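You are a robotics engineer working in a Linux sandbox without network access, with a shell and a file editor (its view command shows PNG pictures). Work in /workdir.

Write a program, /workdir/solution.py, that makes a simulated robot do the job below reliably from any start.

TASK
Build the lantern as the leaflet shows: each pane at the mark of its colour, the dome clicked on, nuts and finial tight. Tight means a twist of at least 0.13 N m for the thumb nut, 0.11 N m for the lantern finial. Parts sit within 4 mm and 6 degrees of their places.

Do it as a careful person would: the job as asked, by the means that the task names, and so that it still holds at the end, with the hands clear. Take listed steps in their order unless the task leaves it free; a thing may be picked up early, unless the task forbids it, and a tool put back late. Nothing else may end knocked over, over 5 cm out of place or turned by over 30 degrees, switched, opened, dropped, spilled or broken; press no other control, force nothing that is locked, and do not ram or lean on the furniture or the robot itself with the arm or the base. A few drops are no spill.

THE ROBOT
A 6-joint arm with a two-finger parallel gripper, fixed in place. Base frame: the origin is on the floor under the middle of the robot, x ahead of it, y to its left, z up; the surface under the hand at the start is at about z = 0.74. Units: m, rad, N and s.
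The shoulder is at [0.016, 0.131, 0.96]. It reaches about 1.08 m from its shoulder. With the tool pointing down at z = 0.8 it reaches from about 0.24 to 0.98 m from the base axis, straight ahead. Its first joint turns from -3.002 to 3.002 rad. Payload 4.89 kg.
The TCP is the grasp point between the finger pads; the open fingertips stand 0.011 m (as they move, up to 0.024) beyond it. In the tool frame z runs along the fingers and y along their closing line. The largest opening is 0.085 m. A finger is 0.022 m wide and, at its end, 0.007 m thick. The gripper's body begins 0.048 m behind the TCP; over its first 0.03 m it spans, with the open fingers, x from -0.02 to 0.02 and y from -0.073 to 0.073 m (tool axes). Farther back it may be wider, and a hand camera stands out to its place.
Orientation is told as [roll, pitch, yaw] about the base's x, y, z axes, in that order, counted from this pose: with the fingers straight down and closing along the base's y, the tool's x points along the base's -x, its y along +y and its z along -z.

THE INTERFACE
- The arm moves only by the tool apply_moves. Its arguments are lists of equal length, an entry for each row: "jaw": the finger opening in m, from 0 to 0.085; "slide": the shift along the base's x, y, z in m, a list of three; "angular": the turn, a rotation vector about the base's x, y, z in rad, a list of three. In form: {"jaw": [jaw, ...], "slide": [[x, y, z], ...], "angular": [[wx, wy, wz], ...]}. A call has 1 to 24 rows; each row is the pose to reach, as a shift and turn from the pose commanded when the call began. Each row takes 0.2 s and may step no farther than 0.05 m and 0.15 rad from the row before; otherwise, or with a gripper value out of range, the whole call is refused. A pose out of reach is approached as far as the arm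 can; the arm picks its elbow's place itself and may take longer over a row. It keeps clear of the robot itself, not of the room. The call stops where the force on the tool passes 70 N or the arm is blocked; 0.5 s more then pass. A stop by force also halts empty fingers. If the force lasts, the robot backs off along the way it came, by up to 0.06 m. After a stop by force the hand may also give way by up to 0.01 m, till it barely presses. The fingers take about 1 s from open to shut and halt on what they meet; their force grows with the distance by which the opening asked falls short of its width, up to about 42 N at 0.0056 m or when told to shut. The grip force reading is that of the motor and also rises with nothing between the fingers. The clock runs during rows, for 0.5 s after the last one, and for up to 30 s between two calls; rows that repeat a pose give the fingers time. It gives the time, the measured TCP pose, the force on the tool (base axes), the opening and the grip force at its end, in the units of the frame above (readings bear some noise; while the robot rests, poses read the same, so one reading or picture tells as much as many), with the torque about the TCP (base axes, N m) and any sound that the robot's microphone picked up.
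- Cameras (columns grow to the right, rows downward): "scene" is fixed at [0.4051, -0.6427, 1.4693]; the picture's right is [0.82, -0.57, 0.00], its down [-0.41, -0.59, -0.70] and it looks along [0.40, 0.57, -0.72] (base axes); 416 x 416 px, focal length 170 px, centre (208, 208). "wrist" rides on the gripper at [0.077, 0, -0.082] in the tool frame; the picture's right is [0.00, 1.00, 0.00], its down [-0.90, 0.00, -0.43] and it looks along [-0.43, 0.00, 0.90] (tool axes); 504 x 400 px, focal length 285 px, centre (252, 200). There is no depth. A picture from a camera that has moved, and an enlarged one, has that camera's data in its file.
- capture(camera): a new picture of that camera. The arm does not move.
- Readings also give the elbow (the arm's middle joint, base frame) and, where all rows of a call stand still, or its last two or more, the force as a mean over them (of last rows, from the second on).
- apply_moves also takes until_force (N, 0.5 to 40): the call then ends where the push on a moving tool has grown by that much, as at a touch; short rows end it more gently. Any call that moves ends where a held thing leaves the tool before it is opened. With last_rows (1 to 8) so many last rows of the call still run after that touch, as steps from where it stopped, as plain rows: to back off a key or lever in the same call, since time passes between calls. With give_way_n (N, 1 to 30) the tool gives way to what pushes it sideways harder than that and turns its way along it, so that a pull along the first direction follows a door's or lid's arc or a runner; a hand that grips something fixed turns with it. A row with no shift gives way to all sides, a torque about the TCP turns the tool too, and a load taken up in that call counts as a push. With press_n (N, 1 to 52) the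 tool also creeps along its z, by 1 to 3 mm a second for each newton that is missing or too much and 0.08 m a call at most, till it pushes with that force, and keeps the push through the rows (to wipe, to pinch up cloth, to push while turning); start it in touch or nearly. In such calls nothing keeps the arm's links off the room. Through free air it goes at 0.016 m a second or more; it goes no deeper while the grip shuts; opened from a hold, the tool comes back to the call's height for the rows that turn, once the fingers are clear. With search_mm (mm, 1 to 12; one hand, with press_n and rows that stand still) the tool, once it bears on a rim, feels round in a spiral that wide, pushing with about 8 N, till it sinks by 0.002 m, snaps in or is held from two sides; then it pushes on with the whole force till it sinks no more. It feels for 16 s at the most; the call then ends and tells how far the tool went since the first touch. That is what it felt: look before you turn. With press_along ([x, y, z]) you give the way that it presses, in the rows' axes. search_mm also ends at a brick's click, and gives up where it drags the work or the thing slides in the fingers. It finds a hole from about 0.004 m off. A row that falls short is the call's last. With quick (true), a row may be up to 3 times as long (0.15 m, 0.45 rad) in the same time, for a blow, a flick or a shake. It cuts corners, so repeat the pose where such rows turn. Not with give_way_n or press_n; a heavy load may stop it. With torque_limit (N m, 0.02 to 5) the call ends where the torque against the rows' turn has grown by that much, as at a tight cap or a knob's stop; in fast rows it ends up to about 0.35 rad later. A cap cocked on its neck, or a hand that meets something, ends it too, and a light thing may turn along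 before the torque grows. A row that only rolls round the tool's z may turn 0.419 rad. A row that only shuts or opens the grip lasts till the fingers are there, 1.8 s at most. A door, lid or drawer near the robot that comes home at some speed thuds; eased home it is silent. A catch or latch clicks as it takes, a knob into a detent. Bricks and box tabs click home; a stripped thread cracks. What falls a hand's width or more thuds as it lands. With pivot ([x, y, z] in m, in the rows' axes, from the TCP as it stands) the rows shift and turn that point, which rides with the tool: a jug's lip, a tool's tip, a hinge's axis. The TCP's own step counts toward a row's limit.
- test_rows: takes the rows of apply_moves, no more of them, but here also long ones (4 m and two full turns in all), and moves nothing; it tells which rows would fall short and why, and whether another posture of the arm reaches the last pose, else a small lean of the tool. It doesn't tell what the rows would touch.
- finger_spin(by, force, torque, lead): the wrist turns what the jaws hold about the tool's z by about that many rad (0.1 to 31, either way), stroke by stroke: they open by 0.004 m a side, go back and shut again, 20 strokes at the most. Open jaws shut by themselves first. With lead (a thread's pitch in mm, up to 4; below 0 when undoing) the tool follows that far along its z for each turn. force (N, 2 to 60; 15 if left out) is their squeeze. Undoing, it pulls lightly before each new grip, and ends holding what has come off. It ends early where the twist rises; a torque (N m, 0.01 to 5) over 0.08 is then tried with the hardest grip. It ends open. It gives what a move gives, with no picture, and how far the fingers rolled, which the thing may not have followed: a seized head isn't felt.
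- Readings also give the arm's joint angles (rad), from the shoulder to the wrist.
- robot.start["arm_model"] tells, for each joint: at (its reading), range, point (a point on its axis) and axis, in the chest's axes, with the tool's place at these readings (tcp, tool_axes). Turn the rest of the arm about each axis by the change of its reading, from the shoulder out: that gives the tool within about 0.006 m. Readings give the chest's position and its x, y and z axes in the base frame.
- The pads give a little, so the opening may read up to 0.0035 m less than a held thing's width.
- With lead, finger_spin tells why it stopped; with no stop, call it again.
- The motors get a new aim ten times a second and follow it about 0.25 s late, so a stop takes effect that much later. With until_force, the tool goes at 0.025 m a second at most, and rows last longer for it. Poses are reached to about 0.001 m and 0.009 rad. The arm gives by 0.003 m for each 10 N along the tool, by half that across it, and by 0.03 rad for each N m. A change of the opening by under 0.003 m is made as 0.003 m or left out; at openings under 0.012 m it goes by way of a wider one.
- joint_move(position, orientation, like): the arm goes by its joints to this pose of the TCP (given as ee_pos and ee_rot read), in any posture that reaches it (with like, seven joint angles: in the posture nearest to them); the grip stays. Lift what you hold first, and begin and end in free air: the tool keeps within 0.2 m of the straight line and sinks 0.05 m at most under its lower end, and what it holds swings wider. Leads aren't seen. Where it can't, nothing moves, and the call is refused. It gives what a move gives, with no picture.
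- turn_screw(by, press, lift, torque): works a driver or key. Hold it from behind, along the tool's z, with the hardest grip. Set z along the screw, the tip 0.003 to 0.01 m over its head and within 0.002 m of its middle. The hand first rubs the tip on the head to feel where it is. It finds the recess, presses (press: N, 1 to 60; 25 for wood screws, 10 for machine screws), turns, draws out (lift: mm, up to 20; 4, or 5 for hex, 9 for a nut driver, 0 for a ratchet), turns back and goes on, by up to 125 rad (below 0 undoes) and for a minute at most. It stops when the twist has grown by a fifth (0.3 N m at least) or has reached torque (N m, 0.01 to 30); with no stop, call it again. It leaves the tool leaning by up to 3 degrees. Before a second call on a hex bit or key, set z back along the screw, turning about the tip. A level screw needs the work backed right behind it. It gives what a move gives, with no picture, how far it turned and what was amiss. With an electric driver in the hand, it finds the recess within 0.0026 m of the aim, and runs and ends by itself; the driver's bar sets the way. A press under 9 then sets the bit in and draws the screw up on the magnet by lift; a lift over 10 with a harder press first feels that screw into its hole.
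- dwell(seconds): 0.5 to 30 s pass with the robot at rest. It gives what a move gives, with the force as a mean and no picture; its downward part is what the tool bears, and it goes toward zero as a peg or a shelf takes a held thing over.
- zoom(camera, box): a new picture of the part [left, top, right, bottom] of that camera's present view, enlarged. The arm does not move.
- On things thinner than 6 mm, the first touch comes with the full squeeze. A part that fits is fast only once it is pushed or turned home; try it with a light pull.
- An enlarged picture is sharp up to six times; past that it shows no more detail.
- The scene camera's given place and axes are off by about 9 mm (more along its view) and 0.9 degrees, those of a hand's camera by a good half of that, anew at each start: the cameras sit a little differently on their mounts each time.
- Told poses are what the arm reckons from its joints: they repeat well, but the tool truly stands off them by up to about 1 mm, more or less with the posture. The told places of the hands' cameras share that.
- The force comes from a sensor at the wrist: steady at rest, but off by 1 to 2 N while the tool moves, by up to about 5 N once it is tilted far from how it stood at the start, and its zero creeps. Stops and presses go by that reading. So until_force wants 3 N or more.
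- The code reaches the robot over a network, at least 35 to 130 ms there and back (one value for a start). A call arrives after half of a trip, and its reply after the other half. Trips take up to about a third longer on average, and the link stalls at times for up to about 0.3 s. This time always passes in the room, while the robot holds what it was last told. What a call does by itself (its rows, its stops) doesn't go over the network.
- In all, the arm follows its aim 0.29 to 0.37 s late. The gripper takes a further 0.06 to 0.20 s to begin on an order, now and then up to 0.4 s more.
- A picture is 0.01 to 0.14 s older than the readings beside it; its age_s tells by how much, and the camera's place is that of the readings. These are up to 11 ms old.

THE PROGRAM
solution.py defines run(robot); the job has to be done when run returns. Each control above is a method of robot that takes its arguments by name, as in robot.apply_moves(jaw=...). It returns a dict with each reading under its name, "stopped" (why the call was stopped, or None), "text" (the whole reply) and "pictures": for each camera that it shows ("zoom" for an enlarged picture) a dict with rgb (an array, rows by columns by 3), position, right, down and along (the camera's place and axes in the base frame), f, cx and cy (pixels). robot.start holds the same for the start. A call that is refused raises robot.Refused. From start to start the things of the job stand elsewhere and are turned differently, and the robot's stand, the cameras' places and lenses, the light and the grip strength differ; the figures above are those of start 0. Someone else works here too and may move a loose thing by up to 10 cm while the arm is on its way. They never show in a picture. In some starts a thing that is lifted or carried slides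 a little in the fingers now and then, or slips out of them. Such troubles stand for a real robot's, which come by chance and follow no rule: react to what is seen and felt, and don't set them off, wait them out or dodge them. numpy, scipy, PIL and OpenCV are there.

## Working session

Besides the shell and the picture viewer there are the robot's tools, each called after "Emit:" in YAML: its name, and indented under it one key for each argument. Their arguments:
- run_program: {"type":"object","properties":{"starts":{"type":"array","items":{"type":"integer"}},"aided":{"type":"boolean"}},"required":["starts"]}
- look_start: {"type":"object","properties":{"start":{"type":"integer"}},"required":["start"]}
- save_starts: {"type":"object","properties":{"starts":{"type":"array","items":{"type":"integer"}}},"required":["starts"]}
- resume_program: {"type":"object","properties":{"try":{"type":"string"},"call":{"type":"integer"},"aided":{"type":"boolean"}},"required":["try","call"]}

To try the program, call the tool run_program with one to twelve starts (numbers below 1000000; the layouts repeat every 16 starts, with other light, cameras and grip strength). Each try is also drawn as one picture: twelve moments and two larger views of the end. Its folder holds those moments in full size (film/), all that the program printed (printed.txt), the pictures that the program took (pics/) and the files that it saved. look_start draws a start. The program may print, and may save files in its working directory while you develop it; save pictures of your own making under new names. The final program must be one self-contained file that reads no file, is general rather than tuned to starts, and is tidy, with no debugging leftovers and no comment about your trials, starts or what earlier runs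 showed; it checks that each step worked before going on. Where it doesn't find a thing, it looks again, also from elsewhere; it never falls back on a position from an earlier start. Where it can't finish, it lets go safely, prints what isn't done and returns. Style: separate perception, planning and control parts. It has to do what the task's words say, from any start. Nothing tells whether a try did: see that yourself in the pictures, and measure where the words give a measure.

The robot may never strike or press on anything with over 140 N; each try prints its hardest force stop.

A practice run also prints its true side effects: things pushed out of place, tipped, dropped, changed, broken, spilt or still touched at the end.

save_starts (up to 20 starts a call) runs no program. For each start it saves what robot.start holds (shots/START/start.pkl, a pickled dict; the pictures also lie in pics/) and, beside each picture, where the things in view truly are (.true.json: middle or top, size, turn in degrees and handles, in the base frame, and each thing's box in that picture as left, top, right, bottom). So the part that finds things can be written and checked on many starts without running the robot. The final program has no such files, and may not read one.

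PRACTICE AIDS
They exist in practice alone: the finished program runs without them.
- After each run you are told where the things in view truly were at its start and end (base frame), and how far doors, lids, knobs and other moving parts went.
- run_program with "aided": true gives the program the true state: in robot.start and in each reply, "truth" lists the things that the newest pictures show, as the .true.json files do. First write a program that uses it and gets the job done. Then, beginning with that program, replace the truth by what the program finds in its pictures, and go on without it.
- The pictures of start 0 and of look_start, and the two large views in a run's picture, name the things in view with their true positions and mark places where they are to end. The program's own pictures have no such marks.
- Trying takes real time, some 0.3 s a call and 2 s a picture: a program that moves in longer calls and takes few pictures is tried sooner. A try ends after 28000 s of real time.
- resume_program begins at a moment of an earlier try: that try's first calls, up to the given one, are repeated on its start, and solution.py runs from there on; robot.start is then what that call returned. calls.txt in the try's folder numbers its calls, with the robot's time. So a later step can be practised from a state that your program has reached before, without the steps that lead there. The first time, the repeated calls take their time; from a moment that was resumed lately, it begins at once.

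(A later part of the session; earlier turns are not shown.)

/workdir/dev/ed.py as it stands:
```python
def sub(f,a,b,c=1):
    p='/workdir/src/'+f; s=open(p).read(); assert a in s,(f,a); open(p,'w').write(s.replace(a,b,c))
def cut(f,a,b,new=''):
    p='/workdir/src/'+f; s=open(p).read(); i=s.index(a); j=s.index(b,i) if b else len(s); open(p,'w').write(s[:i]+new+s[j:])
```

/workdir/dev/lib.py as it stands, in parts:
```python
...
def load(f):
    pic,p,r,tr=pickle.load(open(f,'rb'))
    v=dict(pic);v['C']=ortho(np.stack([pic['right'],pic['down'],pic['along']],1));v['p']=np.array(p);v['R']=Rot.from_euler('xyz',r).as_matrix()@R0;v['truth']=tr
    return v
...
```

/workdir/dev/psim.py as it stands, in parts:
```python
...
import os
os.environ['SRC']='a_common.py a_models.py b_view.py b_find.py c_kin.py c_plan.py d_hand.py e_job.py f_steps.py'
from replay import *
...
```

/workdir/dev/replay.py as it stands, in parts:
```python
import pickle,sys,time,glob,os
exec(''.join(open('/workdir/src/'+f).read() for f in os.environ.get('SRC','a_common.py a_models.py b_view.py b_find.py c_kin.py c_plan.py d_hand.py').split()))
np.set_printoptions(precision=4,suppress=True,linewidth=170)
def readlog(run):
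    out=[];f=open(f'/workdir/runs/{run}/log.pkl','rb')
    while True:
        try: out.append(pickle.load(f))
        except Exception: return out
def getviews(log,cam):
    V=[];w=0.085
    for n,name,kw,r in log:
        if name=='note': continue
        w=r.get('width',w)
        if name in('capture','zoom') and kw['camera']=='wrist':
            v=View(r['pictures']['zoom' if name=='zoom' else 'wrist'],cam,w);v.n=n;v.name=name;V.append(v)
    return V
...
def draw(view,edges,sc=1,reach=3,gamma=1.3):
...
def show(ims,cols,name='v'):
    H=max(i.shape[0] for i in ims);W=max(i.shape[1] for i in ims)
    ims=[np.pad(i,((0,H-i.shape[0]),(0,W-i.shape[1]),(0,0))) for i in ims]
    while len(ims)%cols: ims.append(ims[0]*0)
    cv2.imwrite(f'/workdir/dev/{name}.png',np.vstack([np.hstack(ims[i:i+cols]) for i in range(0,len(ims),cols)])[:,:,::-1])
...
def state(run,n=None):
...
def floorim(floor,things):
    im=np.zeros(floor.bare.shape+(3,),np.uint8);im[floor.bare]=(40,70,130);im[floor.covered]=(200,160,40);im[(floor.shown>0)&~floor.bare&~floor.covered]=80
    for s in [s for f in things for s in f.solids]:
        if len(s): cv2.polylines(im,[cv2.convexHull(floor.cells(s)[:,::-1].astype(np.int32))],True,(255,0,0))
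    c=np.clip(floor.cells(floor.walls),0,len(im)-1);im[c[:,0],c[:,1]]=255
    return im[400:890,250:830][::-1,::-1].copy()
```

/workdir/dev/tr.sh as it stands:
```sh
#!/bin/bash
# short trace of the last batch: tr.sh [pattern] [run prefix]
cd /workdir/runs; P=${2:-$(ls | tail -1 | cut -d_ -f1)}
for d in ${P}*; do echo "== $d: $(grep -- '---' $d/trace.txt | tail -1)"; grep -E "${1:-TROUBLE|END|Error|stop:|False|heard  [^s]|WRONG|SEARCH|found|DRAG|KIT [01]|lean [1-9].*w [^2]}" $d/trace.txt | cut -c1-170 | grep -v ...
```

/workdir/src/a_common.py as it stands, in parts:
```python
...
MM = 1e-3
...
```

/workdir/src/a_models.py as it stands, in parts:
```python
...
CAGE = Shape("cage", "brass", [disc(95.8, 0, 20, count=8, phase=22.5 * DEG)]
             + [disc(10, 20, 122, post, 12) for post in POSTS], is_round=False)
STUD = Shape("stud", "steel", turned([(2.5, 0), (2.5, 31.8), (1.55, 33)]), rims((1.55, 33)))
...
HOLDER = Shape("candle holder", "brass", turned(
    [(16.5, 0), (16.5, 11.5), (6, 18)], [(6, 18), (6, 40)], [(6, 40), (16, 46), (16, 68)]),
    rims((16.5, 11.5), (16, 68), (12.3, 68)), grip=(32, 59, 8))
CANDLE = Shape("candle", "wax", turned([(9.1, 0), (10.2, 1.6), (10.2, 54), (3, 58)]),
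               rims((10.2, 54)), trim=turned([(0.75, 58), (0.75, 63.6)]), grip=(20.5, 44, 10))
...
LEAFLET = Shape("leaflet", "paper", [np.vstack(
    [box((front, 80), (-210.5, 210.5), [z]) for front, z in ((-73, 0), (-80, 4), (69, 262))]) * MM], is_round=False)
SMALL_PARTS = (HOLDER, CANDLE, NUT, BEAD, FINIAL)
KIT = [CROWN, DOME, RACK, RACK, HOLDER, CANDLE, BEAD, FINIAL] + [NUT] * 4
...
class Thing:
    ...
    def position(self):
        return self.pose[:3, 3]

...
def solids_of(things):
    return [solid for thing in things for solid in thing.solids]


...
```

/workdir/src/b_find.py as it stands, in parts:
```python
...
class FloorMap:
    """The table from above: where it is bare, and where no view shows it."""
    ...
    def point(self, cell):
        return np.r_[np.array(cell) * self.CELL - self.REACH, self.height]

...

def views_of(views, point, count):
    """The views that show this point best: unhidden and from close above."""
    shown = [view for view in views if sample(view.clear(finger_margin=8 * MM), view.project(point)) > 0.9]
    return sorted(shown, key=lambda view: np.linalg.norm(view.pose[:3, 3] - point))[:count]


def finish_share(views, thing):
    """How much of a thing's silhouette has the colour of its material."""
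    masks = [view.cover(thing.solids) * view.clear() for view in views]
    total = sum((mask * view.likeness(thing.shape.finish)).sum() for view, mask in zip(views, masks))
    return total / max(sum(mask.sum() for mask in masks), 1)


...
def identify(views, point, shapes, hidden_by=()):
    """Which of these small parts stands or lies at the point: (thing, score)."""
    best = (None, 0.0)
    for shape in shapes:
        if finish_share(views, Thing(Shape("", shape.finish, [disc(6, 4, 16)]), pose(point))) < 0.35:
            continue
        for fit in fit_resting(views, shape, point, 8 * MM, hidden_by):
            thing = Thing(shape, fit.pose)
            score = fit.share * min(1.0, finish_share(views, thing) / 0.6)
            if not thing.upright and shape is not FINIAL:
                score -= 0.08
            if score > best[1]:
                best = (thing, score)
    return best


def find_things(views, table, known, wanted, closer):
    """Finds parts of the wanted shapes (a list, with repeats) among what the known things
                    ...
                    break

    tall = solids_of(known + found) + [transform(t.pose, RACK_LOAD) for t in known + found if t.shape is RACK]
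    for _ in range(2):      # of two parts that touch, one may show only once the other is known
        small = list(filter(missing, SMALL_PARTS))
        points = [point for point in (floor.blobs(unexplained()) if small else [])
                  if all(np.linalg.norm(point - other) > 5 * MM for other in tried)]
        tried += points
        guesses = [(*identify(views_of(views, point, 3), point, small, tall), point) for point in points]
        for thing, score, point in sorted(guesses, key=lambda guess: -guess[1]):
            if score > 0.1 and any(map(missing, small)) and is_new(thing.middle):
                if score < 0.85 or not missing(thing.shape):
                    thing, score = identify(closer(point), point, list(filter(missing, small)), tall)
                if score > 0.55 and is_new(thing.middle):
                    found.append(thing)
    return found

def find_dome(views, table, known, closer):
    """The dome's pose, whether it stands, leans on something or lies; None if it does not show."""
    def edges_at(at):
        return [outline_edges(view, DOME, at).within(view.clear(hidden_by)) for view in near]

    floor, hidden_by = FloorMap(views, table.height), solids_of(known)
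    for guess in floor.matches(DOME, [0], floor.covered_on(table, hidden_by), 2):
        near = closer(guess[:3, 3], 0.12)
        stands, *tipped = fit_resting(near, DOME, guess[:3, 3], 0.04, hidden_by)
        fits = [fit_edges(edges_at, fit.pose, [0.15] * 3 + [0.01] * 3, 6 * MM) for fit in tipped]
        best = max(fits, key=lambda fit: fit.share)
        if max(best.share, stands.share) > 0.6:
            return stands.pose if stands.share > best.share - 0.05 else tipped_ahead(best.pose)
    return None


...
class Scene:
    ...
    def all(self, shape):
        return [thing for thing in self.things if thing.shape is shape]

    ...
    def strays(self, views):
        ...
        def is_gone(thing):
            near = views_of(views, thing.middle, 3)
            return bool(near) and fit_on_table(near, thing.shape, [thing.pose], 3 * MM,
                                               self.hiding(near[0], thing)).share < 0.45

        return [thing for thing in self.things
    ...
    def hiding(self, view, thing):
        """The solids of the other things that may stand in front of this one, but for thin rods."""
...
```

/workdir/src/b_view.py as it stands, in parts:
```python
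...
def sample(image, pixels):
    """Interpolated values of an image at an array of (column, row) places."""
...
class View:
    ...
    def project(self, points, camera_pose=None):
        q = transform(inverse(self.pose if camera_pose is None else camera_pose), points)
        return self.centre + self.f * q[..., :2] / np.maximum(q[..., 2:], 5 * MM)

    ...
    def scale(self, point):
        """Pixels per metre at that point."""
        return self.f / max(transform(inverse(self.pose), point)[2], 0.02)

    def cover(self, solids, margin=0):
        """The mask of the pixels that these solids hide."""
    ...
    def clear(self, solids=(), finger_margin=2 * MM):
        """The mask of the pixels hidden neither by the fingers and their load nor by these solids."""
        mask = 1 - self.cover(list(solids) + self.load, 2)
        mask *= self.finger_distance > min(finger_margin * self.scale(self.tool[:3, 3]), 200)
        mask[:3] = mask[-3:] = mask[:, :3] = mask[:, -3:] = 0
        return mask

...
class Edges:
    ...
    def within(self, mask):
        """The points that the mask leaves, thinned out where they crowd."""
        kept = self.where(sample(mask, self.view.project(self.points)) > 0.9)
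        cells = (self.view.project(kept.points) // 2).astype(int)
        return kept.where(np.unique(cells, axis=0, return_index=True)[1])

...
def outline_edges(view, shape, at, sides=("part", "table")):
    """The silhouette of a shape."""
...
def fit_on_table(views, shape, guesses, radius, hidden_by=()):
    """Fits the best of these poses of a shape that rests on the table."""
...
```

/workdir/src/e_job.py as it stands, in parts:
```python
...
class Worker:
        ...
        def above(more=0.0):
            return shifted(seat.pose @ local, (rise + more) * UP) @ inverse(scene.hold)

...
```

Emit:
run_program:
  starts: [137,139,140,142,143,147,149,151,154,156]

```text
start 137: the program ran to its end; ended at 1804 s after 540 calls; force stops 0; side effects: none; picture: runs/063_start137/film.png
truly, at the start (base frame, m): lantern cage middle [0.696, 0.364, 0.807], turned 85.0 degrees; lantern pane middle [0.473, 0.696, 0.798], turned 6.0 degrees; lantern pane middle [0.48, 0.624, 0.798], turned 6.0 degrees; lantern pane middle [0.488, 0.552, 0.798], turned 6.0 degrees; lantern pane middle [0.495, 0.481, 0.798], turned 6.0 degrees; lantern pane middle [0.596, 0.773, 0.798], turned 19.0 degrees; lantern pane middle [0.619, 0.705, 0.798], turned 19.0 degrees; lantern pane middle [0.642, 0.637, 0.798], turned 19.0 degrees; lantern pane middle [0.665, 0.569, 0.798], turned 19.0 degrees; candle holder middle [0.802, 0.571, 0.774], turned -58.0 degrees; short candle middle [0.748, 0.585, 0.769], turned -179.0 degrees; lantern crown middle [0.558, 0.114, 0.75], turned -110.0 degrees; lantern bead middle [0.488, -0.038, 0.752], turned -90.0 degrees; thumb nut middle [0.6, -0.06, 0.751], turned 52.0 degrees; thumb nut middle [0.557, -0.139, 0.751],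 turned -26.0 degrees; thumb nut middle [0.602, -0.104, 0.751], turned 154.0 degrees
truly, at the end (base frame, m): lantern cage middle [0.695, 0.365, 0.807], turned 85.0 degrees; lantern pane middle [0.648, 0.422, 0.81], turned -50.0 degrees; lantern pane middle [0.621, 0.371, 0.81], turned -5.0 degrees; lantern crown middle [0.695, 0.365, 0.872], turned -95.0 degrees; lantern bead middle [0.696, 0.365, 0.974], turned -36.0 degrees; thumb nut middle [0.618, 0.34, 0.878], turned 109.0 degrees; thumb nut middle [0.671, 0.442, 0.878], turned 40.0 degrees; thumb nut middle [0.72, 0.287, 0.878], turned 148.0 degrees; thumb nut middle [0.773, 0.389, 0.878], turned -167.0 degrees; lantern dome middle [0.695, 0.365, 0.931], turned 125.0 degrees; lantern finial middle [0.695, 0.365, 1.004], turned -172.0 degrees; leaflet middle [0.971, 0.399, 0.873], turned -90.0 degrees

start 139: the program ran to its end; ended at 2041 s after 664 calls; force stops 0; side effects: none; picture: runs/063_start139/film.png
truly, at the start (base frame, m): lantern cage middle [0.637, 0.384, 0.807], turned -98.0 degrees; lantern pane middle [0.472, 0.721, 0.798], turned -15.0 degrees; lantern pane middle [0.454, 0.652, 0.798], turned -15.0 degrees; lantern pane middle [0.435, 0.582, 0.798], turned -15.0 degrees; lantern pane middle [0.417, 0.513, 0.798], turned -15.0 degrees; lantern pane middle [0.792, 0.76, 0.798], turned -18.0 degrees; lantern pane middle [0.769, 0.691, 0.798], turned -18.0 degrees; lantern pane middle [0.747, 0.623, 0.798], turned -18.0 degrees; lantern pane middle [0.724, 0.554, 0.798], turned -18.0 degrees; candle holder middle [0.559, 0.519, 0.774], turned -12.0 degrees; short candle middle [0.449, 0.429, 0.769], turned -177.0 degrees; lantern crown middle [0.511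, 0.161, 0.75], turned -103.0 degrees; thumb nut middle [0.623, -0.029, 0.751], turned 179.0 degrees; thumb nut middle [0.5, 0.017, 0.751], turned -43.0 degrees; thumb nut middle [0.556, -0.012, 0.751], turned -137.0 degrees; thumb nut middle [0.715, -0.108, 0.751], turned 50.0 degrees
truly, at the end (base frame, m): lantern cage middle [0.637, 0.382, 0.807], turned -100.0 degrees; lantern pane middle [0.595, 0.444, 0.81], turned -55.0 degrees; lantern pane middle [0.649, 0.456, 0.81], turned -100.0 degrees; lantern pane middle [0.564, 0.394, 0.81], turned -10.0 degrees; lantern crown middle [0.637, 0.382, 0.872], turned -100.0 degrees; lantern bead middle [0.638, 0.383, 0.974], turned -79.0 degrees; thumb nut middle [0.655, 0.303, 0.878], turned -106.0 degrees; thumb nut middle [0.62, 0.461, 0.878], turned -2.0 degrees; thumb nut middle [0.558, 0.365, 0.878], turned -122.0 degrees; thumb nut middle [0.717, 0.4, 0.878], turned 66.0 degrees; lantern dome middle [0.637, 0.382, 0.931], turned -104.0 degrees; lantern finial middle [0.637, 0.382, 1.004], turned -163.0 degrees

start 140: the program ran to its end; ended at 1798 s after 544 calls; force stops 0; side effects: none; picture: runs/063_start140/film.png
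truly, at the start (base frame, m): lantern cage middle [0.35, 0.558, 0.807], turned -129.0 degrees; lantern pane middle [-0.035, 0.725, 0.798], turned 61.0 degrees; lantern pane middle [0.028, 0.69, 0.798], turned 61.0 degrees; lantern pane middle [0.089, 0.892, 0.798], turned 37.0 degrees; lantern pane middle [0.133, 0.835, 0.798], turned 37.0 degrees; lantern pane middle [0.176, 0.777, 0.798], turned 37.0 degrees; lantern pane middle [0.219, 0.72, 0.798], turned 37.0 degrees; candle holder middle [0.407, 0.888, 0.774], turned 74.0 degrees; short candle middle [0.276, 0.387, 0.769], turned 47.0 degrees; lantern crown middle [0.543, 0.4, 0.75], turned 40.0 degrees; lantern bead middle [0.757, 0.175, 0.752], turned -9.0 degrees; thumb nut middle [0.512, 0.19, 0.751], turned 89.0 degrees; thumb nut middle [0.61, 0.292, 0.751], turned -24.0 degrees; thumb nut middle [0.739, 0.384, 0.751], turned -78.0 degrees; thumb nut middle [0.708, 0.26, 0.751], turned -113.0 degrees; lantern dome middle [0.564, 0.63, 0.804], turned -45.0 degrees
truly, at the end (base frame, m): lantern cage middle [0.349, 0.558, 0.807], turned -129.0 degrees; lantern pane middle [0.276, 0.549, 0.81], turned 6.0 degrees; lantern pane middle [0.292, 0.604, 0.81], turned -39.0 degrees; lantern crown middle [0.349, 0.558, 0.872], turned 51.0 degrees; lantern bead middle [0.349, 0.558, 0.974], turned 42.0 degrees; thumb nut middle [0.373, 0.635, 0.878], turned 114.0 degrees; thumb nut middle [0.272, 0.581, 0.878], turned -26.0 degrees; thumb nut middle [0.427, 0.534, 0.878], turned -86.0 degrees; thumb nut middle [0.326, 0.48, 0.878], turned -96.0 degrees; lantern dome middle [0.349, 0.558, 0.931], turned -39.0 degrees; lantern finial middle [0.349, 0.558, 1.004], turned 107.0 degrees

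start 142: the program ran to its end; ended at 1668 s after 507 calls; force stops 0; side effects: none; picture: runs/063_start142/film.png
truly, at the start (base frame, m): lantern cage middle [0.385, 0.463, 0.807], turned -42.0 degrees; lantern pane middle [0.09, 0.742, 0.798], turned 48.0 degrees; lantern pane middle [0.143, 0.694, 0.798], turned 48.0 degrees; lantern pane middle [0.197, 0.645, 0.798], turned 48.0 degrees; lantern pane middle [0.25, 0.597, 0.798], turned 48.0 degrees; lantern pane middle [0.263, 0.86, 0.798], turned 35.0 degrees; lantern pane middle [0.304, 0.801, 0.798], turned 35.0 degrees; lantern pane middle [0.345, 0.742, 0.798], turned 35.0 degrees; lantern pane middle [0.386, 0.682, 0.798], turned 35.0 degrees; candle holder middle [0.562, 0.567, 0.774], turned 29.0 degrees; short candle middle [0.532, 0.617, 0.769], turned -153.0 degrees; lantern crown middle [0.501, 0.253, 0.75], turned 17.0 degrees; lantern bead middle [0.879, 0.168, 0.752], turned -2.0 degrees; thumb nut middle [0.563, 0.071, 0.751], turned -48.0 degrees; thumb nut middle [0.739, 0.298, 0.751], turned -61.0 degrees; thumb nut middle [0.656, 0.154, 0.751], turned -76.0 degrees
truly, at the end (base frame, m): lantern cage middle [0.385, 0.463, 0.807], turned -42.0 degrees; lantern pane middle [0.311, 0.459, 0.81], turned 3.0 degrees; lantern pane middle [0.33, 0.513, 0.81], turned -42.0 degrees; lantern pane middle [0.335, 0.407, 0.81], turned -132.0 degrees; lantern crown middle [0.385, 0.463, 0.872], turned 48.0 degrees; lantern bead middle [0.385, 0.463, 0.974], turned 46.0 degrees; thumb nut middle [0.308, 0.49, 0.878], turned -54.0 degrees; thumb nut middle [0.412, 0.539, 0.878], turned 167.0 degrees; thumb nut middle [0.358, 0.386, 0.878], turned -58.0 degrees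; thumb nut middle [0.461, 0.436, 0.878], turned -55.0 degrees; lantern dome middle [0.385, 0.463, 0.931], turned 155.0 degrees; lantern finial middle [0.385, 0.463, 1.004], turned -172.0 degrees

start 143: the program ran to its end; ended at 1864 s after 600 calls; force stops 0; side effects: none; picture: runs/063_start143/film.png
truly, at the start (base frame, m): lantern cage middle [0.761, 0.449, 0.807], turned 90.0 degrees; lantern pane middle [0.52, 0.818, 0.798], turned 18.0 degrees; lantern pane middle [0.542, 0.75, 0.798], turned 18.0 degrees; lantern pane middle [0.563, 0.681, 0.798], turned 18.0 degrees; lantern pane middle [0.585, 0.612, 0.798], turned 18.0 degrees; lantern pane middle [0.725, 0.761, 0.798], turned -8.0 degrees; lantern pane middle [0.716, 0.689, 0.798], turned -8.0 degrees; lantern pane middle [0.707, 0.618, 0.798], turned -8.0 degrees; short candle middle [0.76, 0.321, 0.769], turned 37.0 degrees; lantern crown middle [0.48, 0.339, 0.75], turned 37.0 degrees; lantern bead middle [0.802, 0.077, 0.752], turned 110.0 degrees; thumb nut middle [0.53, 0.027, 0.751], turned -143.0 degrees; thumb nut middle [0.598, 0.069, 0.751], turned -167.0 degrees; thumb nut middle [0.739, 0.166, 0.751], turned -80.0 degrees; thumb nut middle [0.744, 0.065, 0.751], turned -41.0 degrees; lantern dome middle [0.883, 0.216, 0.804], turned -5.0 degrees
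truly, at the end (base frame, m): lantern cage middle [0.734, 0.434, 0.807], turned 91.0 degrees; lantern pane middle [0.682, 0.381, 0.81], turned -134.0 degrees; lantern pane middle [0.66, 0.432, 0.81], turned 1.0 degrees; lantern pane middle [0.736, 0.36, 0.81], turned -89.0 degrees; lantern crown middle [0.734, 0.434, 0.872], turned 1.0 degrees; lantern bead middle [0.734, 0.435, 0.974], turned 158.0 degrees; thumb nut middle [0.701, 0.508, 0.878], turned -91.0 degrees; thumb nut middle [0.659, 0.402, 0.878], turned 46.0 degrees; thumb nut middle [0.808, 0.466, 0.878], turned -81.0 degrees; thumb nut middle [0.766, 0.36, 0.878], turned -72.0 degrees; lantern dome middle [0.734, 0.434, 0.931], turned 11.0 degrees; lantern finial middle [0.734, 0.434, 1.004], turned 88.0 degrees

start 147: the program ran to its end; ended at 1804 s after 582 calls; force stops 0; side effects: none; picture: runs/063_start147/film.png
truly, at the start (base frame, m): lantern cage middle [0.589, 0.354, 0.807], turned -108.0 degrees; lantern pane middle [0.572, 0.668, 0.798], turned 2.0 degrees; lantern pane middle [0.574, 0.596, 0.798], turned 2.0 degrees; lantern pane middle [0.577, 0.524, 0.798], turned 2.0 degrees; lantern pane middle [0.688, 0.725, 0.798], turned -8.0 degrees; lantern pane middle [0.678, 0.654, 0.798], turned -8.0 degrees; lantern pane middle [0.667, 0.582, 0.798], turned -8.0 degrees; candle holder middle [0.388, 0.395, 0.774], turned -170.0 degrees; short candle middle [0.892, -0.072, 0.769], turned -35.0 degrees; lantern crown middle [0.578, 0.12, 0.75], turned -83.0 degrees; lantern bead middle [0.723, -0.009, 0.752], turned 133.0 degrees; thumb nut middle [0.54, -0.041, 0.751], turned -102.0 degrees; thumb nut middle [0.359, 0.037, 0.751], turned -159.0 degrees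; thumb nut middle [0.635, -0.007, 0.751], turned 168.0 degrees; thumb nut middle [0.73, -0.065, 0.751], turned -176.0 degrees; lantern dome middle [0.917, 0.098, 0.804], turned 165.0 degrees
truly, at the end (base frame, m): lantern cage middle [0.588, 0.354, 0.807], turned -107.0 degrees; lantern pane middle [0.622, 0.288, 0.81], turned -62.0 degrees; lantern pane middle [0.522, 0.32, 0.81], turned -152.0 degrees; lantern pane middle [0.565, 0.283, 0.81], turned -107.0 degrees; lantern crown middle [0.588, 0.355, 0.872], turned -108.0 degrees; lantern bead middle [0.588, 0.354, 0.974], turned -174.0 degrees; thumb nut middle [0.508, 0.347, 0.878], turned -79.0 degrees; thumb nut middle [0.581, 0.435, 0.878], turned 153.0 degrees; thumb nut middle [0.596, 0.273, 0.878], turned -155.0 degrees; thumb nut middle [0.669, 0.361, 0.878], turned -155.0 degrees; lantern dome middle [0.588, 0.355, 0.931], turned -165.0 degrees; lantern finial middle [0.588, 0.355, 1.004], turned 32.0 degrees

start 149: the program ran to its end; ended at 1899 s after 602 calls; force stops 0; side effects: none; picture: runs/063_start149/film.png
truly, at the start (base frame, m): lantern cage middle [0.597, 0.104, 0.807], turned -11.0 degrees; lantern pane middle [0.565, 0.486, 0.798], turned 8.0 degrees; lantern pane middle [0.576, 0.415, 0.798], turned 8.0 degrees; lantern pane middle [0.586, 0.343, 0.798], turned 8.0 degrees; lantern pane middle [0.597, 0.272, 0.798], turned 8.0 degrees; lantern pane middle [0.814, 0.538, 0.798], turned -10.0 degrees; lantern pane middle [0.802, 0.467, 0.798], turned -10.0 degrees; lantern pane middle [0.79, 0.396, 0.798], turned -10.0 degrees; lantern pane middle [0.777, 0.325, 0.798], turned -10.0 degrees; candle holder middle [0.753, 0.202, 0.774],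 turned 154.0 degrees; short candle middle [0.666, -0.032, 0.769], turned -162.0 degrees; lantern crown middle [0.494, -0.129, 0.75], turned -102.0 degrees; lantern bead middle [0.757, -0.379, 0.752], turned -124.0 degrees; thumb nut middle [0.638, -0.128, 0.751], turned -123.0 degrees; thumb nut middle [0.618, -0.318, 0.751], turned 134.0 degrees; thumb nut middle [0.644, -0.215, 0.751], turned -166.0 degrees
truly, at the end (base frame, m): lantern cage middle [0.596, 0.104, 0.807], turned -11.0 degrees; lantern pane middle [0.523, 0.118, 0.81], turned -11.0 degrees; lantern pane middle [0.555, 0.166, 0.81], turned -56.0 degrees; lantern pane middle [0.61, 0.177, 0.81], turned -101.0 degrees; lantern crown middle [0.596, 0.104, 0.872], turned -101.0 degrees; lantern bead middle [0.596, 0.104, 0.974], turned -75.0 degrees; thumb nut middle [0.516, 0.088, 0.878], turned -127.0 degrees; thumb nut middle [0.58, 0.183, 0.878], turned 139.0 degrees; thumb nut middle [0.676, 0.119, 0.878], turned -42.0 degrees; thumb nut middle [0.612, 0.024, 0.878], turned 107.0 degrees; lantern dome middle [0.596, 0.104, 0.931], turned -96.0 degrees; lantern finial middle [0.596, 0.104, 1.004], turned 172.0 degrees

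start 151: the program ran to its end; ended at 2013 s after 659 calls; force stops 0; side effects: none; picture: runs/063_start151/film.png
truly, at the start (base frame, m): lantern cage middle [0.61, 0.025, 0.807], turned -177.0 degrees; lantern pane middle [0.619, 0.437, 0.798], turned -19.0 degrees; lantern pane middle [0.596, 0.369, 0.798], turned -19.0 degrees; lantern pane middle [0.572, 0.301, 0.798], turned -19.0 degrees; lantern pane middle [0.549, 0.233, 0.798], turned -19.0 degrees; lantern pane middle [0.734, 0.471, 0.798], turned -2.0 degrees; lantern pane middle [0.732, 0.399, 0.798], turned -2.0 degrees; lantern pane middle [0.73, 0.327, 0.798], turned -2.0 degrees; lantern pane middle [0.728, 0.255, 0.798], turned -2.0 degrees; candle holder middle [0.781, 0.16, 0.774], turned -162.0 degrees; lantern crown middle [0.667, -0.193, 0.75], turned -84.0 degrees; lantern bead middle [0.853, 0.029, 0.752], turned 44.0 degrees; lantern dome middle [0.847, -0.151, 0.804], turned -99.0 degrees; pane holder middle [0.584, 0.335, 0.755], turned -109.0 degrees
truly, at the end (base frame, m): lantern cage middle [0.61, 0.025, 0.807], turned -177.0 degrees; lantern pane middle [0.536, 0.022, 0.81], turned -177.0 degrees; lantern pane middle [0.555, 0.075, 0.81], turned -42.0 degrees; lantern pane middle [0.606, 0.1, 0.81], turned -87.0 degrees; lantern crown middle [0.61, 0.026, 0.872], turned -87.0 degrees; lantern bead middle [0.611, 0.026, 0.974], turned 48.0 degrees; thumb nut middle [0.537, -0.01, 0.878], turned 77.0 degrees; thumb nut middle [0.683, 0.06, 0.878], turned -70.0 degrees; thumb nut middle [0.575, 0.099, 0.878], turned -64.0 degrees; thumb nut middle [0.645, -0.048, 0.878], turned 117.0 degrees; lantern dome middle [0.61, 0.026, 0.931], turned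 -95.0 degrees; lantern finial middle [0.61, 0.026, 1.004], turned -100.0 degrees

start 154: the program ran to its end; ended at 1773 s after 550 calls; force stops 0; side effects: none; picture: runs/063_start154/film.png
truly, at the start (base frame, m): lantern cage middle [0.662, 0.291, 0.807], turned -176.0 degrees; lantern pane middle [0.461, 0.703, 0.798], turned 24.0 degrees; lantern pane middle [0.49, 0.638, 0.798], turned 24.0 degrees; lantern pane middle [0.519, 0.572, 0.798], turned 24.0 degrees; lantern pane middle [0.548, 0.506, 0.798], turned 24.0 degrees; lantern pane middle [0.642, 0.746, 0.798], turned 13.0 degrees; lantern pane middle [0.659, 0.676, 0.798], turned 13.0 degrees; lantern pane middle [0.675, 0.606, 0.798], turned 13.0 degrees; lantern pane middle [0.691, 0.536, 0.798], turned 13.0 degrees; candle holder middle [0.835, 0.634, 0.774], turned 102.0 degrees; short candle middle [0.682, 0.466, 0.769], turned 4.0 degrees; lantern crown middle [0.633, 0.069, 0.75], turned -86.0 degrees; lantern bead middle [0.95, 0.007, 0.752], turned 54.0 degrees; thumb nut middle [0.374, 0.013, 0.751], turned -52.0 degrees; thumb nut middle [0.506, -0.026, 0.751], turned 21.0 degrees; thumb nut middle [0.709, -0.064, 0.751], turned -80.0 degrees
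truly, at the end (base frame, m): lantern cage middle [0.662, 0.291, 0.807], turned -176.0 degrees; lantern pane middle [0.606, 0.34, 0.81], turned -41.0 degrees; lantern pane middle [0.657, 0.365, 0.81], turned -86.0 degrees; lantern pane middle [0.588, 0.286, 0.81], turned 4.0 degrees; lantern crown middle [0.661, 0.29, 0.872], turned -86.0 degrees; lantern bead middle [0.661, 0.29, 0.974], turned 71.0 degrees; thumb nut middle [0.735, 0.327, 0.878], turned 33.0 degrees; thumb nut middle [0.626, 0.364, 0.878], turned 4.0 degrees; thumb nut middle [0.697, 0.218, 0.878], turned -115.0 degrees; thumb nut middle [0.589, 0.255, 0.878], turned 162.0 degrees; lantern dome middle [0.661, 0.29, 0.931], turned -57.0 degrees; lantern finial middle [0.661, 0.29, 1.004], turned -172.0 degrees; leaflet middle [0.914, 0.347, 0.873], turned -90.0 degrees

start 156: the program ran to its end; ended at 1840 s after 568 calls; force stops 0; side effects: none; picture: runs/063_start156/film.png
truly, at the start (base frame, m): lantern cage middle [0.35, 0.558, 0.807], turned -129.0 degrees; lantern pane middle [-0.035, 0.725, 0.798], turned 61.0 degrees; lantern pane middle [0.028, 0.69, 0.798], turned 61.0 degrees; lantern pane middle [0.091, 0.656, 0.798], turned 61.0 degrees; lantern pane middle [0.154, 0.621, 0.798], turned 61.0 degrees; lantern pane middle [0.089, 0.892, 0.798], turned 37.0 degrees; lantern pane middle [0.133, 0.835, 0.798], turned 37.0 degrees; lantern pane middle [0.176, 0.777, 0.798], turned 37.0 degrees; lantern pane middle [0.219, 0.72, 0.798], turned 37.0 degrees; candle holder middle [0.407, 0.888, 0.774], turned 74.0 degrees; lantern crown middle [0.543, 0.4, 0.75], turned 40.0 degrees; lantern bead middle [0.757, 0.175, 0.752], turned -9.0 degrees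; thumb nut middle [0.512, 0.19, 0.751], turned 89.0 degrees; thumb nut middle [0.61, 0.292, 0.751], turned -24.0 degrees; thumb nut middle [0.739, 0.384, 0.751], turned -78.0 degrees; thumb nut middle [0.708, 0.26, 0.751], turned -113.0 degrees
truly, at the end (base frame, m): lantern cage middle [0.349, 0.558, 0.807], turned -129.0 degrees; lantern crown middle [0.348, 0.557, 0.872], turned 51.0 degrees; lantern bead middle [0.349, 0.557, 0.974], turned 42.0 degrees; thumb nut middle [0.372, 0.636, 0.878], turned 120.0 degrees; thumb nut middle [0.271, 0.581, 0.878], turned -20.0 degrees; thumb nut middle [0.427, 0.535, 0.878], turned -82.0 degrees; thumb nut middle [0.326, 0.48, 0.878], turned -27.0 degrees; lantern dome middle [0.348, 0.557, 0.931], turned -39.0 degrees; lantern finial middle [0.348, 0.557, 1.004], turned 107.0 degrees
```

```bash
cd /workdir; dev/tr.sh "TROUBLE|END|Error|stop:|heard  [^s]|WRONG|found|DRAG|STROKE|KIT [01]"
```

```text
== 063_start137: [496] --- t=1568 [(18, 'finial')]
[540] END
== 063_start139: [598] --- t=1766 [(18, 'finial')]
[147]   found candle [1.034 0.287 0.751] upright False
[147]   STROKE candle None
[147] TROUBLE no grasp reaches the candle
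[191]   found candle [0.449 0.428 0.741] upright True
[664] END
== 063_start140: [500] --- t=1562 [(18, 'finial')]
[172] TROUBLE a part slipped out of the fingers
[200]   found green pane [0.342 0.636 0.762] upright True
[340] TROUBLE a part slipped out of the fingers
[348]   found crown [0.54  0.412 0.74 ] upright True
[544] END
== 063_start142: [444] --- t=1411 [(18, 'finial')]
[507] END
== 063_start143: [554] --- t=1615 [(18, 'finial')]
[60]   DRAG cage [-28.6 -18.3   0. ] 45.0
[341]   DRAG rack [-27.  -29.6   0. ] 0.0
[600] END
== 063_start147: [534] --- t=1564 [(18, 'finial')]
[247] TROUBLE a part slipped out of the fingers
[284]   found yellow pane [0.576 0.526 0.747] upright True
[293] TROUBLE a part slipped out of the fingers
[582] END
== 063_start149: [561] --- t=1670 [(18, 'finial')]
[113] TROUBLE a part slipped out of the fingers
[382] TROUBLE a part slipped out of the fingers
[393]   found thumb nut [ 0.679 -0.018  0.75 ] upright False
[443] TROUBLE a part slipped out of the fingers
[444] TROUBLE a part slipped out of the fingers
[461]   found thumb nut [ 0.57  -0.372  0.74 ] upright True
[497] TROUBLE a part slipped out of the fingers
[517]   found dome [ 0.822 -0.043  0.74 ] upright True
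[602] END
== 063_start151: [613] --- t=1779 [(18, 'finial')]
[129] TROUBLE a part slipped out of the fingers
[166]   found blue pane [0.57  0.299 0.748] upright True
[302] TROUBLE a part slipped out of the fingers
[337]   found green pane [0.608 0.266 0.743] upright False
[347] TROUBLE a part slipped out of the fingers
[380]   found green pane [0.646 0.251 0.744] upright False
[659] END
== 063_start154: [507] --- t=1541 [(18, 'finial')]
[316] TROUBLE the crown is not between the fingers
[333]   found crown [0.567 0.07  0.74 ] upright True
[550] END
== 063_start156: [523] --- t=1601 [(18, 'finial')]
[380] TROUBLE a part slipped out of the fingers
[392]   found thumb nut [0.457 0.385 0.75 ] upright False
[568] END
```

```bash
cd /workdir && t(){ awk -F'[][]' -v a=$2 -v b=$3 '$2>=a && $2<=b' runs/063_start$1/trace.txt | cut -c1-150; echo; }; t 139 40 215; t 140 160 215; t 149 436 470
```

```text
[81]   refit rack [-0.  -0.7  0. ] r[ 0.   0.  -0.1] 1.00 130
[83]   refit rack [-0.7 -0.3  0. ] r[0.  0.  0.1] 1.00 131
[83] KIT 21 of 20
[83] --- t=180 [(0, 'cage')]
[83] --- t=180 [(1, 'candle holder')]
[83]   grasp candle holder [0.559 0.519 0.741] lean 0 w 32
[86]   refit candle holder [-0.1  0.1  0. ] r[0. 0. 0.] 0.93 430
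[93]   hold candle holder [-0.7 -0.1 -0.1] r[-0.  -0.1 -0. ] 0.89 520 w31.7
[96]   refit cage [0.1 0.  0. ] r[ 0.  0. -0.] 0.84 211
[98]   hold candle holder [-0.1  0.  -0. ] r[-0.  -0.1 -0. ] 0.90 529 w31.7
[102]   lower -0.2 [0.1 0.4 0.6]
[105]   refit candle holder [-0.1 -0.7  0. ] r[0. 0. 0.] 0.94 485
[105]   shows candle holder True
[105] --- t=215 [(2, 'candle')]
[105]   SEARCH candle
[147]   found candle [1.034 0.287 0.751] upright False
[147]   STROKE candle None
[147] TROUBLE no grasp reaches the candle
[147]   SEARCH candle
[191]   found candle [0.449 0.428 0.741] upright True
[191]   grasp candle [0.449 0.428 0.741] lean 0 w 20
[194]   refit candle [-0.1 -0.1  0. ] r[0. 0. 0.] 0.97 240
[201]   hold candle [-0.2 -0.1 -0.1] r[-0.   0.2 -0. ] 0.89 279 w19.9
[204]   refit cage [-0.1 -0.5  0. ] r[0.  0.  0.1] 0.83 251
[206]   hold candle [ 0.2 -0.  -0.2] r[-0.   0.1 -0. ] 0.89 280 w19.9
[210]   lower -0.7 [-0.2  0.4  1.4]
[213]   refit candle [0.4 0.2 0. ] r[0. 0. 0.] 0.99 212
[213]   shows candle True
[213] --- t=397 [(3, 'pane 1')]
[213]   grasp blue pane [0.435 0.582 0.749] lean 0 w 4

[167]   refit cage [-0.4  0.   0. ] r[0. 0. 0.] 0.88 257
[172] TROUBLE a part slipped out of the fingers
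[173]   SEARCH green pane
[200]   found green pane [0.342 0.636 0.762] upright True
[200]   grasp green pane [0.342 0.636 0.762] lean 0 w 4
[203]   refit green pane [-1.6  1.8  0. ] r[ 0.  -0.   0.4] 0.79 67
[211]   refit cage [ 0.  -0.2  0. ] r[ 0.  0. -0.] 0.89 254

[442]   hold thumb nut [ 0.3 -0.5  0. ] r[ 0.  -0.1 -0. ] 0.95 338 w20.1
[443] TROUBLE a part slipped out of the fingers
[444] TROUBLE a part slipped out of the fingers
[445]   grasp thumb nut [ 0.617 -0.319  0.74 ] lean 0 w 20
[448]   refit thumb nut [0. 0. 0.] r[0. 0. 0.] 0.00 0
[450]   refit thumb nut [0. 0. 0.] r[0. 0. 0.] 0.00 0
[452]   refit thumb nut [0. 0. 0.] r[0. 0. 0.] 0.00 0
[452]   SEARCH thumb nut
[461]   STRAYS ['thumb nut']
[461]   found thumb nut [ 0.57  -0.372  0.74 ] upright True
[461]   grasp thumb nut [ 0.57  -0.372  0.74 ] lean 0 w 20
[464]   refit thumb nut [-0.  -0.3  0. ] r[0. 0. 0.] 0.96 360
```

```bash
cd /workdir/dev && cat > t_139.py <<'EOF'
from replay import *
import replay
run='063_start139';log=readlog(run);cam,sc=state(run,83);V=getviews(log,cam)
print([(str(t),t.position.round(3),t.upright) for t in sc.things if t.shape in (CANDLE,LEAFLET)])
views=[v for v in V if v.name=='capture' and v.n<45];print([v.n for v in V if v.n<84])
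ims=[]
for v in V:
    if 60<v.n<80:
        c=sc.all(CANDLE)[0];im=draw(v,[outline_edges(v,CANDLE,c.pose).within(v.clear()),outline_edges(v,LEAFLET,sc.all(LEAFLET)[0].pose).within(v.clear())]);cv2.putText(im,str(v.n),(3,12),0,.45,(255,255,255),1);ims.append(cv2.resize(im,None,fx=.7,fy=.7,interpolation=cv2.INTER_AREA))
fl=FloorMap(views,sc.height);fl.covered
im=floorim(fl,sc.things);ims.append(cv2.resize(im,None,fx=.6,fy=.57,interpolation=cv2.INTER_AREA))
show(ims,4)
_id=identify
def idn(views,point,shapes,hid=()):
    r=_id(views,point,shapes,hid);print('  id',point.round(3),len(views),r[0],r[0] and r[0].upright,round(r[1],2));return r
replay.identify=idn
known=[t for t in sc.things if t.shape in (CAGE,STUD,LEAFLET)]
print([str(t) for t in find_things(views,fl,known,list(KIT),lambda p:(print('closer',p.round(3)),[])[1])])
EOF
python3 t_139.py
```

```text
[('leaflet', array([0.939, 0.498, 0.741]), np.True_), ('candle', array([1.035, 0.287, 0.751]), np.False_)]
[3, 5, 7, 9, 11, 13, 15, 17, 19, 21, 23, 25, 31, 33, 35, 37, 39, 41, 43, 45, 48, 50, 53, 55, 57, 59, 61, 63, 65, 67, 69, 71, 73, 75, 77, 79, 81, 83]
  id [0.444 0.429 0.741] 3 candle True 0.77
  id [0.501 0.018 0.741] 3 thumb nut True 0.57
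  id [ 0.555 -0.012  0.741] 3 thumb nut True 0.7
  id [0.558 0.519 0.741] 3 candle holder True 0.82
  id [ 0.624 -0.03   0.741] 3 thumb nut True 0.65
  id [ 0.714 -0.108  0.741] 3 thumb nut True 0.59
  id [0.801 0.003 0.741] 2 bead True 0.83
  id [0.897 0.009 0.741] 3 finial False 0.69
  id [1.041 0.33  0.741] 3 candle False 0.81
  id [1.041 0.345 0.741] 3 candle False 0.87
  id [1.041 0.357 0.741] 3 None None 0.0
closer [0.801 0.003 0.741]
  id [0.801 0.003 0.741] 0 None None 0.0
closer [0.558 0.519 0.741]
  id [0.558 0.519 0.741] 0 None None 0.0
closer [0.444 0.429 0.741]
  id [0.444 0.429 0.741] 0 None None 0.0
closer [ 0.555 -0.012  0.741]
  id [ 0.555 -0.012  0.741] 0 None None 0.0
closer [0.897 0.009 0.741]
  id [0.897 0.009 0.741] 0 None None 0.0
closer [ 0.624 -0.03   0.741]
  id [ 0.624 -0.03   0.741] 0 None None 0.0
closer [ 0.714 -0.108  0.741]
  id [ 0.714 -0.108  0.741] 0 None None 0.0
closer [0.501 0.018 0.741]
  id [0.501 0.018 0.741] 0 None None 0.0
['crown', 'dome', 'rack', 'rack', 'candle']
```

View /workdir/dev/v.png

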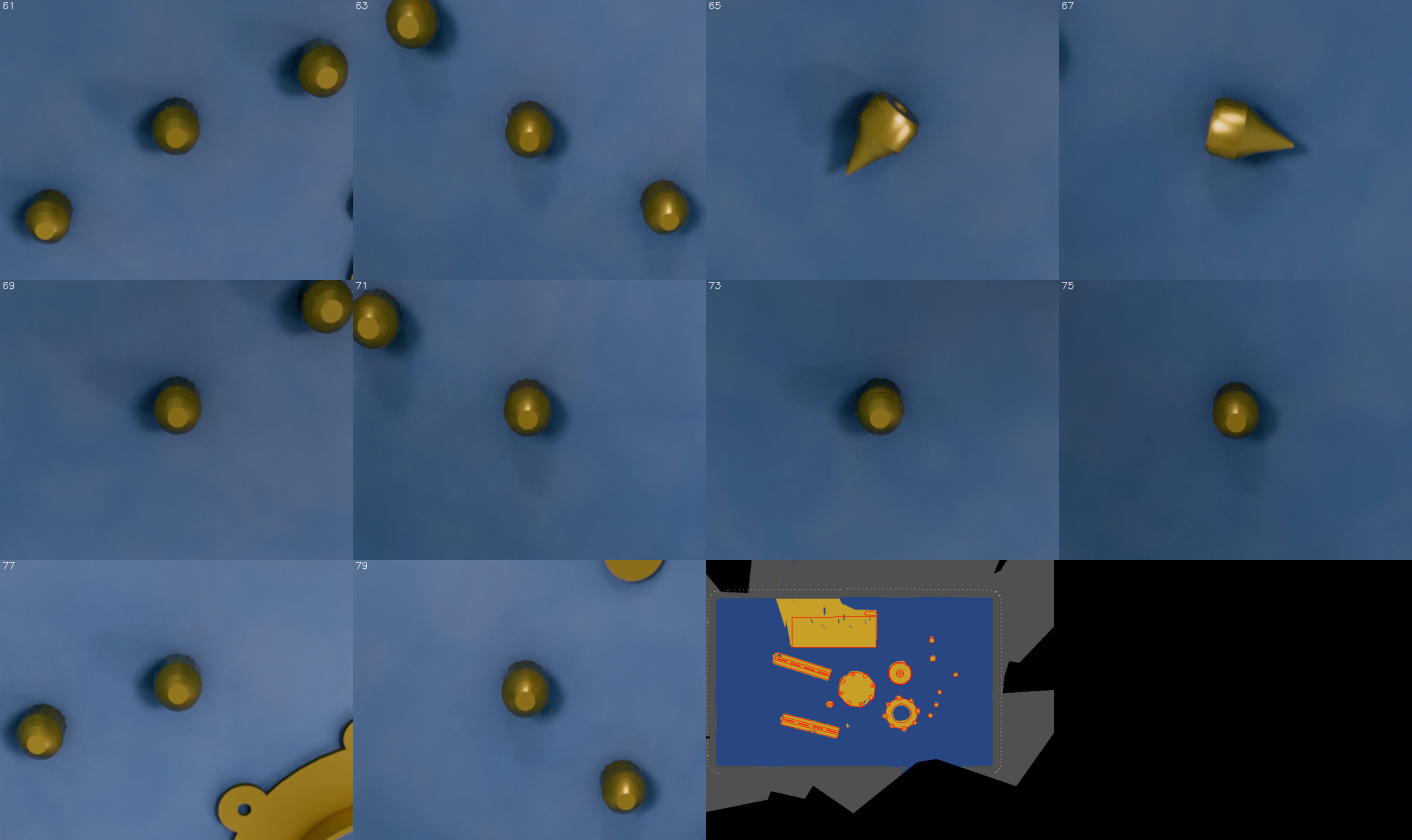

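```bash
cd /workdir/dev && python3 - <<'EOF'
from ed import *
sub('b_find.py','''def views_of(views, point, count):
    """The views that show this point best: unhidden and from close above."""
    shown = [view for view in views if sample(view.clear(finger_margin=8 * MM), view.project(point)) > 0.9]
''','''def views_of(views, point, count, hidden_by=()):
    """The views that show this point best: unhidden and from close above."""
    shown = [view for view in views if sample(view.clear(finger_margin=8 * MM), view.project(point)) > 0.9
             and sample(view.cover(hidden_by), view.project(point)) < 0.5]
''')
sub('b_find.py','''        guesses = [(*identify(views_of(views, point, 3), point, small, tall), point) for point in points]''','''        guesses = [(*identify(views_of(views, point, 3, tall), point, small, tall), point) for point in points]''')
sub('b_find.py','''            near = views_of(views, thing.middle, 3)
            return bool(near) and fit_on_table(near, thing.shape, [thing.pose], 3 * MM,
                                               self.hiding(near[0], thing)).share < 0.45
''','''            others = solids_of(other for other in self.things if other not in (thing, self.held))
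            near = views_of(views, thing.middle, 3, others)
            return bool(near) and fit_on_table(near, thing.shape, [thing.pose], 3 * MM, others).share < 0.45
''')
sub('b_find.py','''            score = fit.share * min(1.0, finish_share(views, thing) / 0.6)
''','''            score = fit.share * min(1.0, finish_share(views, thing) / 0.6) * min(1.0, fit.count / 30)
''')
sub('b_find.py','''        if max(best.share, stands.share) > 0.6:''','''        if any(fit.share > 0.6 and fit.count > 100 for fit in (best, stands)):''')
sub('f_steps.py','tries=5','tries=7')
EOF
cat > t_stock.py <<'EOF'
# re-run the first stock-taking on logged survey views and compare with what the run settled on
from replay import *
import replay
for run in sorted(os.path.basename(d) for p in sys.argv[1:] for d in glob.glob('/workdir/runs/'+p+'*')):
    fs=sorted(int(f.split('_')[-1][:-4]) for f in glob.glob(f'/workdir/runs/{run}/state_*.pkl'));n1=fs[1]
    f=open(f'/workdir/runs/{run}/log.pkl','rb');log=[]
    while not log or log[-1][0]<n1: log.append(pickle.load(f))
    cam,sc=state(run,n1);V=getviews(log,cam);views=[v for v in V if v.name=='capture']
    fl=FloorMap(views,sc.height);known=[t for t in sc.things if t.shape in (CAGE,STUD,LEAFLET)];out=[]
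    def idn(vs,point,shapes,hid=()):
        r=_id(vs,point,shapes,hid)
        if r[1]>0.1 and not idn.c:
            t=min([t for t in sc.things if t.shape in SMALL_PARTS],key=lambda t:np.linalg.norm((t.middle-point)[:2]));d=np.linalg.norm((t.middle-point)[:2])
            out.append(f"{r[0].shape.name[:3] if r[0].shape is not HOLDER else 'hol'}{r[1]*100:.0f}"+('' if d<0.025 and t.shape is r[0].shape else f'!{point[:2].round(2)}'if d>0.025 else f'({t.shape.name})'))
        idn.c=False;return r
    _id=getattr(replay,'_id0',identify);replay._id0=_id;replay.identify=idn;idn.c=False
    def closer(p):
        idn.c=True
        return [v for v in V if v.name=='zoom' and v.n>40 and np.linalg.norm(v.project(p)-v.size/2)<90 and v.scale(p)>2000][:2]
    found=find_things(views,fl,known,list(KIT),closer);print(run,len(found),' '.join(out),flush=True)
EOF
OMP_NUM_THREADS=1 python3 t_stock.py 060 > a.txt 2>&1 & OMP_NUM_THREADS=1 python3 t_stock.py 063 > b.txt 2>&1; wait; cat a.txt b.txt
```

```text
060_start122 12 thu99 thu91 thu91 fin54 can97 thu85 hol86 bea91 fin26![1.   0.16]
060_start125 12 thu85 can93 thu88 thu84 thu83 hol89 fin68 bea86
060_start126 12 can95 hol72 thu70 thu93 thu88 thu85 bea80 fin83
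060_start128 12 thu81 thu90 thu94 bea93 thu75 thu66(finial) can82 hol81 can19![0.91 0.4 ]
060_start129 12 thu80 thu51 thu72 bea98 fin69 can95 hol84 thu64
060_start130 12 can96 bea96 hol74 thu96 fin70 thu97 thu84 thu80
060_start132 12 hol93 thu69 thu92 thu84 can88 thu78 fin66 bea86
060_start134 12 thu92 thu90 thu88 thu96 hol89 bea92 can89 fin84
060_start136 12 thu92 can88 thu89 thu81 thu84 hol85 fin80 bea88
063_start137 12 bea81 thu34 thu29 thu52 thu57(finial) can85 hol77 thu23 can22![1.06 0.21]
063_start139 12 can77![0.44 0.43] thu57 thu70 hol82 thu65 thu59 bea83 fin69
063_start140 12 can98 hol85 thu96 thu90 thu86 thu89 bea91 fin77
063_start142 12 can92 hol69 thu77 thu89 thu82 thu88 bea85 fin77
063_start143 12 thu92 thu89 thu95 thu93 can88 bea84 fin72 hol87
063_start147 12 thu97 hol90 thu97 fin91 thu90 bea100 thu87 can97 can38![0.95 0.28]
063_start149 12 thu97 thu90 thu88 thu78 can95 bea88 hol91 fin83
063_start151 12 thu79 thu88 thu94 thu77 fin71 can96 hol84 bea79
063_start154 12 thu91 thu91 thu92 thu92 thu76(finial) can87 thu92 hol89 bea95
063_start156 11 can96 hol83 thu88 thu70 thu84 thu78 bea90 fin74
```

```bash
cd /workdir && ./build.sh final && python3 dev/lint.py; wc -l solution.py; cat build.sh; ls runs | tail -15
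```

```text
2685 solution.py
#!/bin/bash
# build.sh [final | extra.py]
cd /workdir; S=$(ls src/*.py | sort)
S="src/a_common.py src/a_models.py src/b_view.py src/b_find.py src/c_kin.py src/c_plan.py src/d_hand.py $(ls src/e_*.py src/f_*.py 2>/dev/null)"
if [ "$1" = final ]; then cat $S > solution.py; else cat $S dev/rec.py dev/trace.py $1 dev/tail.py > solution.py; fi
python3 -m pyflakes solution.py 2>/dev/null | grep -v imported; python3 -c "import ast;ast.parse(open('solution.py').read())"
060_start132
060_start134
060_start136
061_start126
062_start126
063_start137
063_start139
063_start140
063_start142
063_start143
063_start147
063_start149
063_start151
063_start154
063_start156
```

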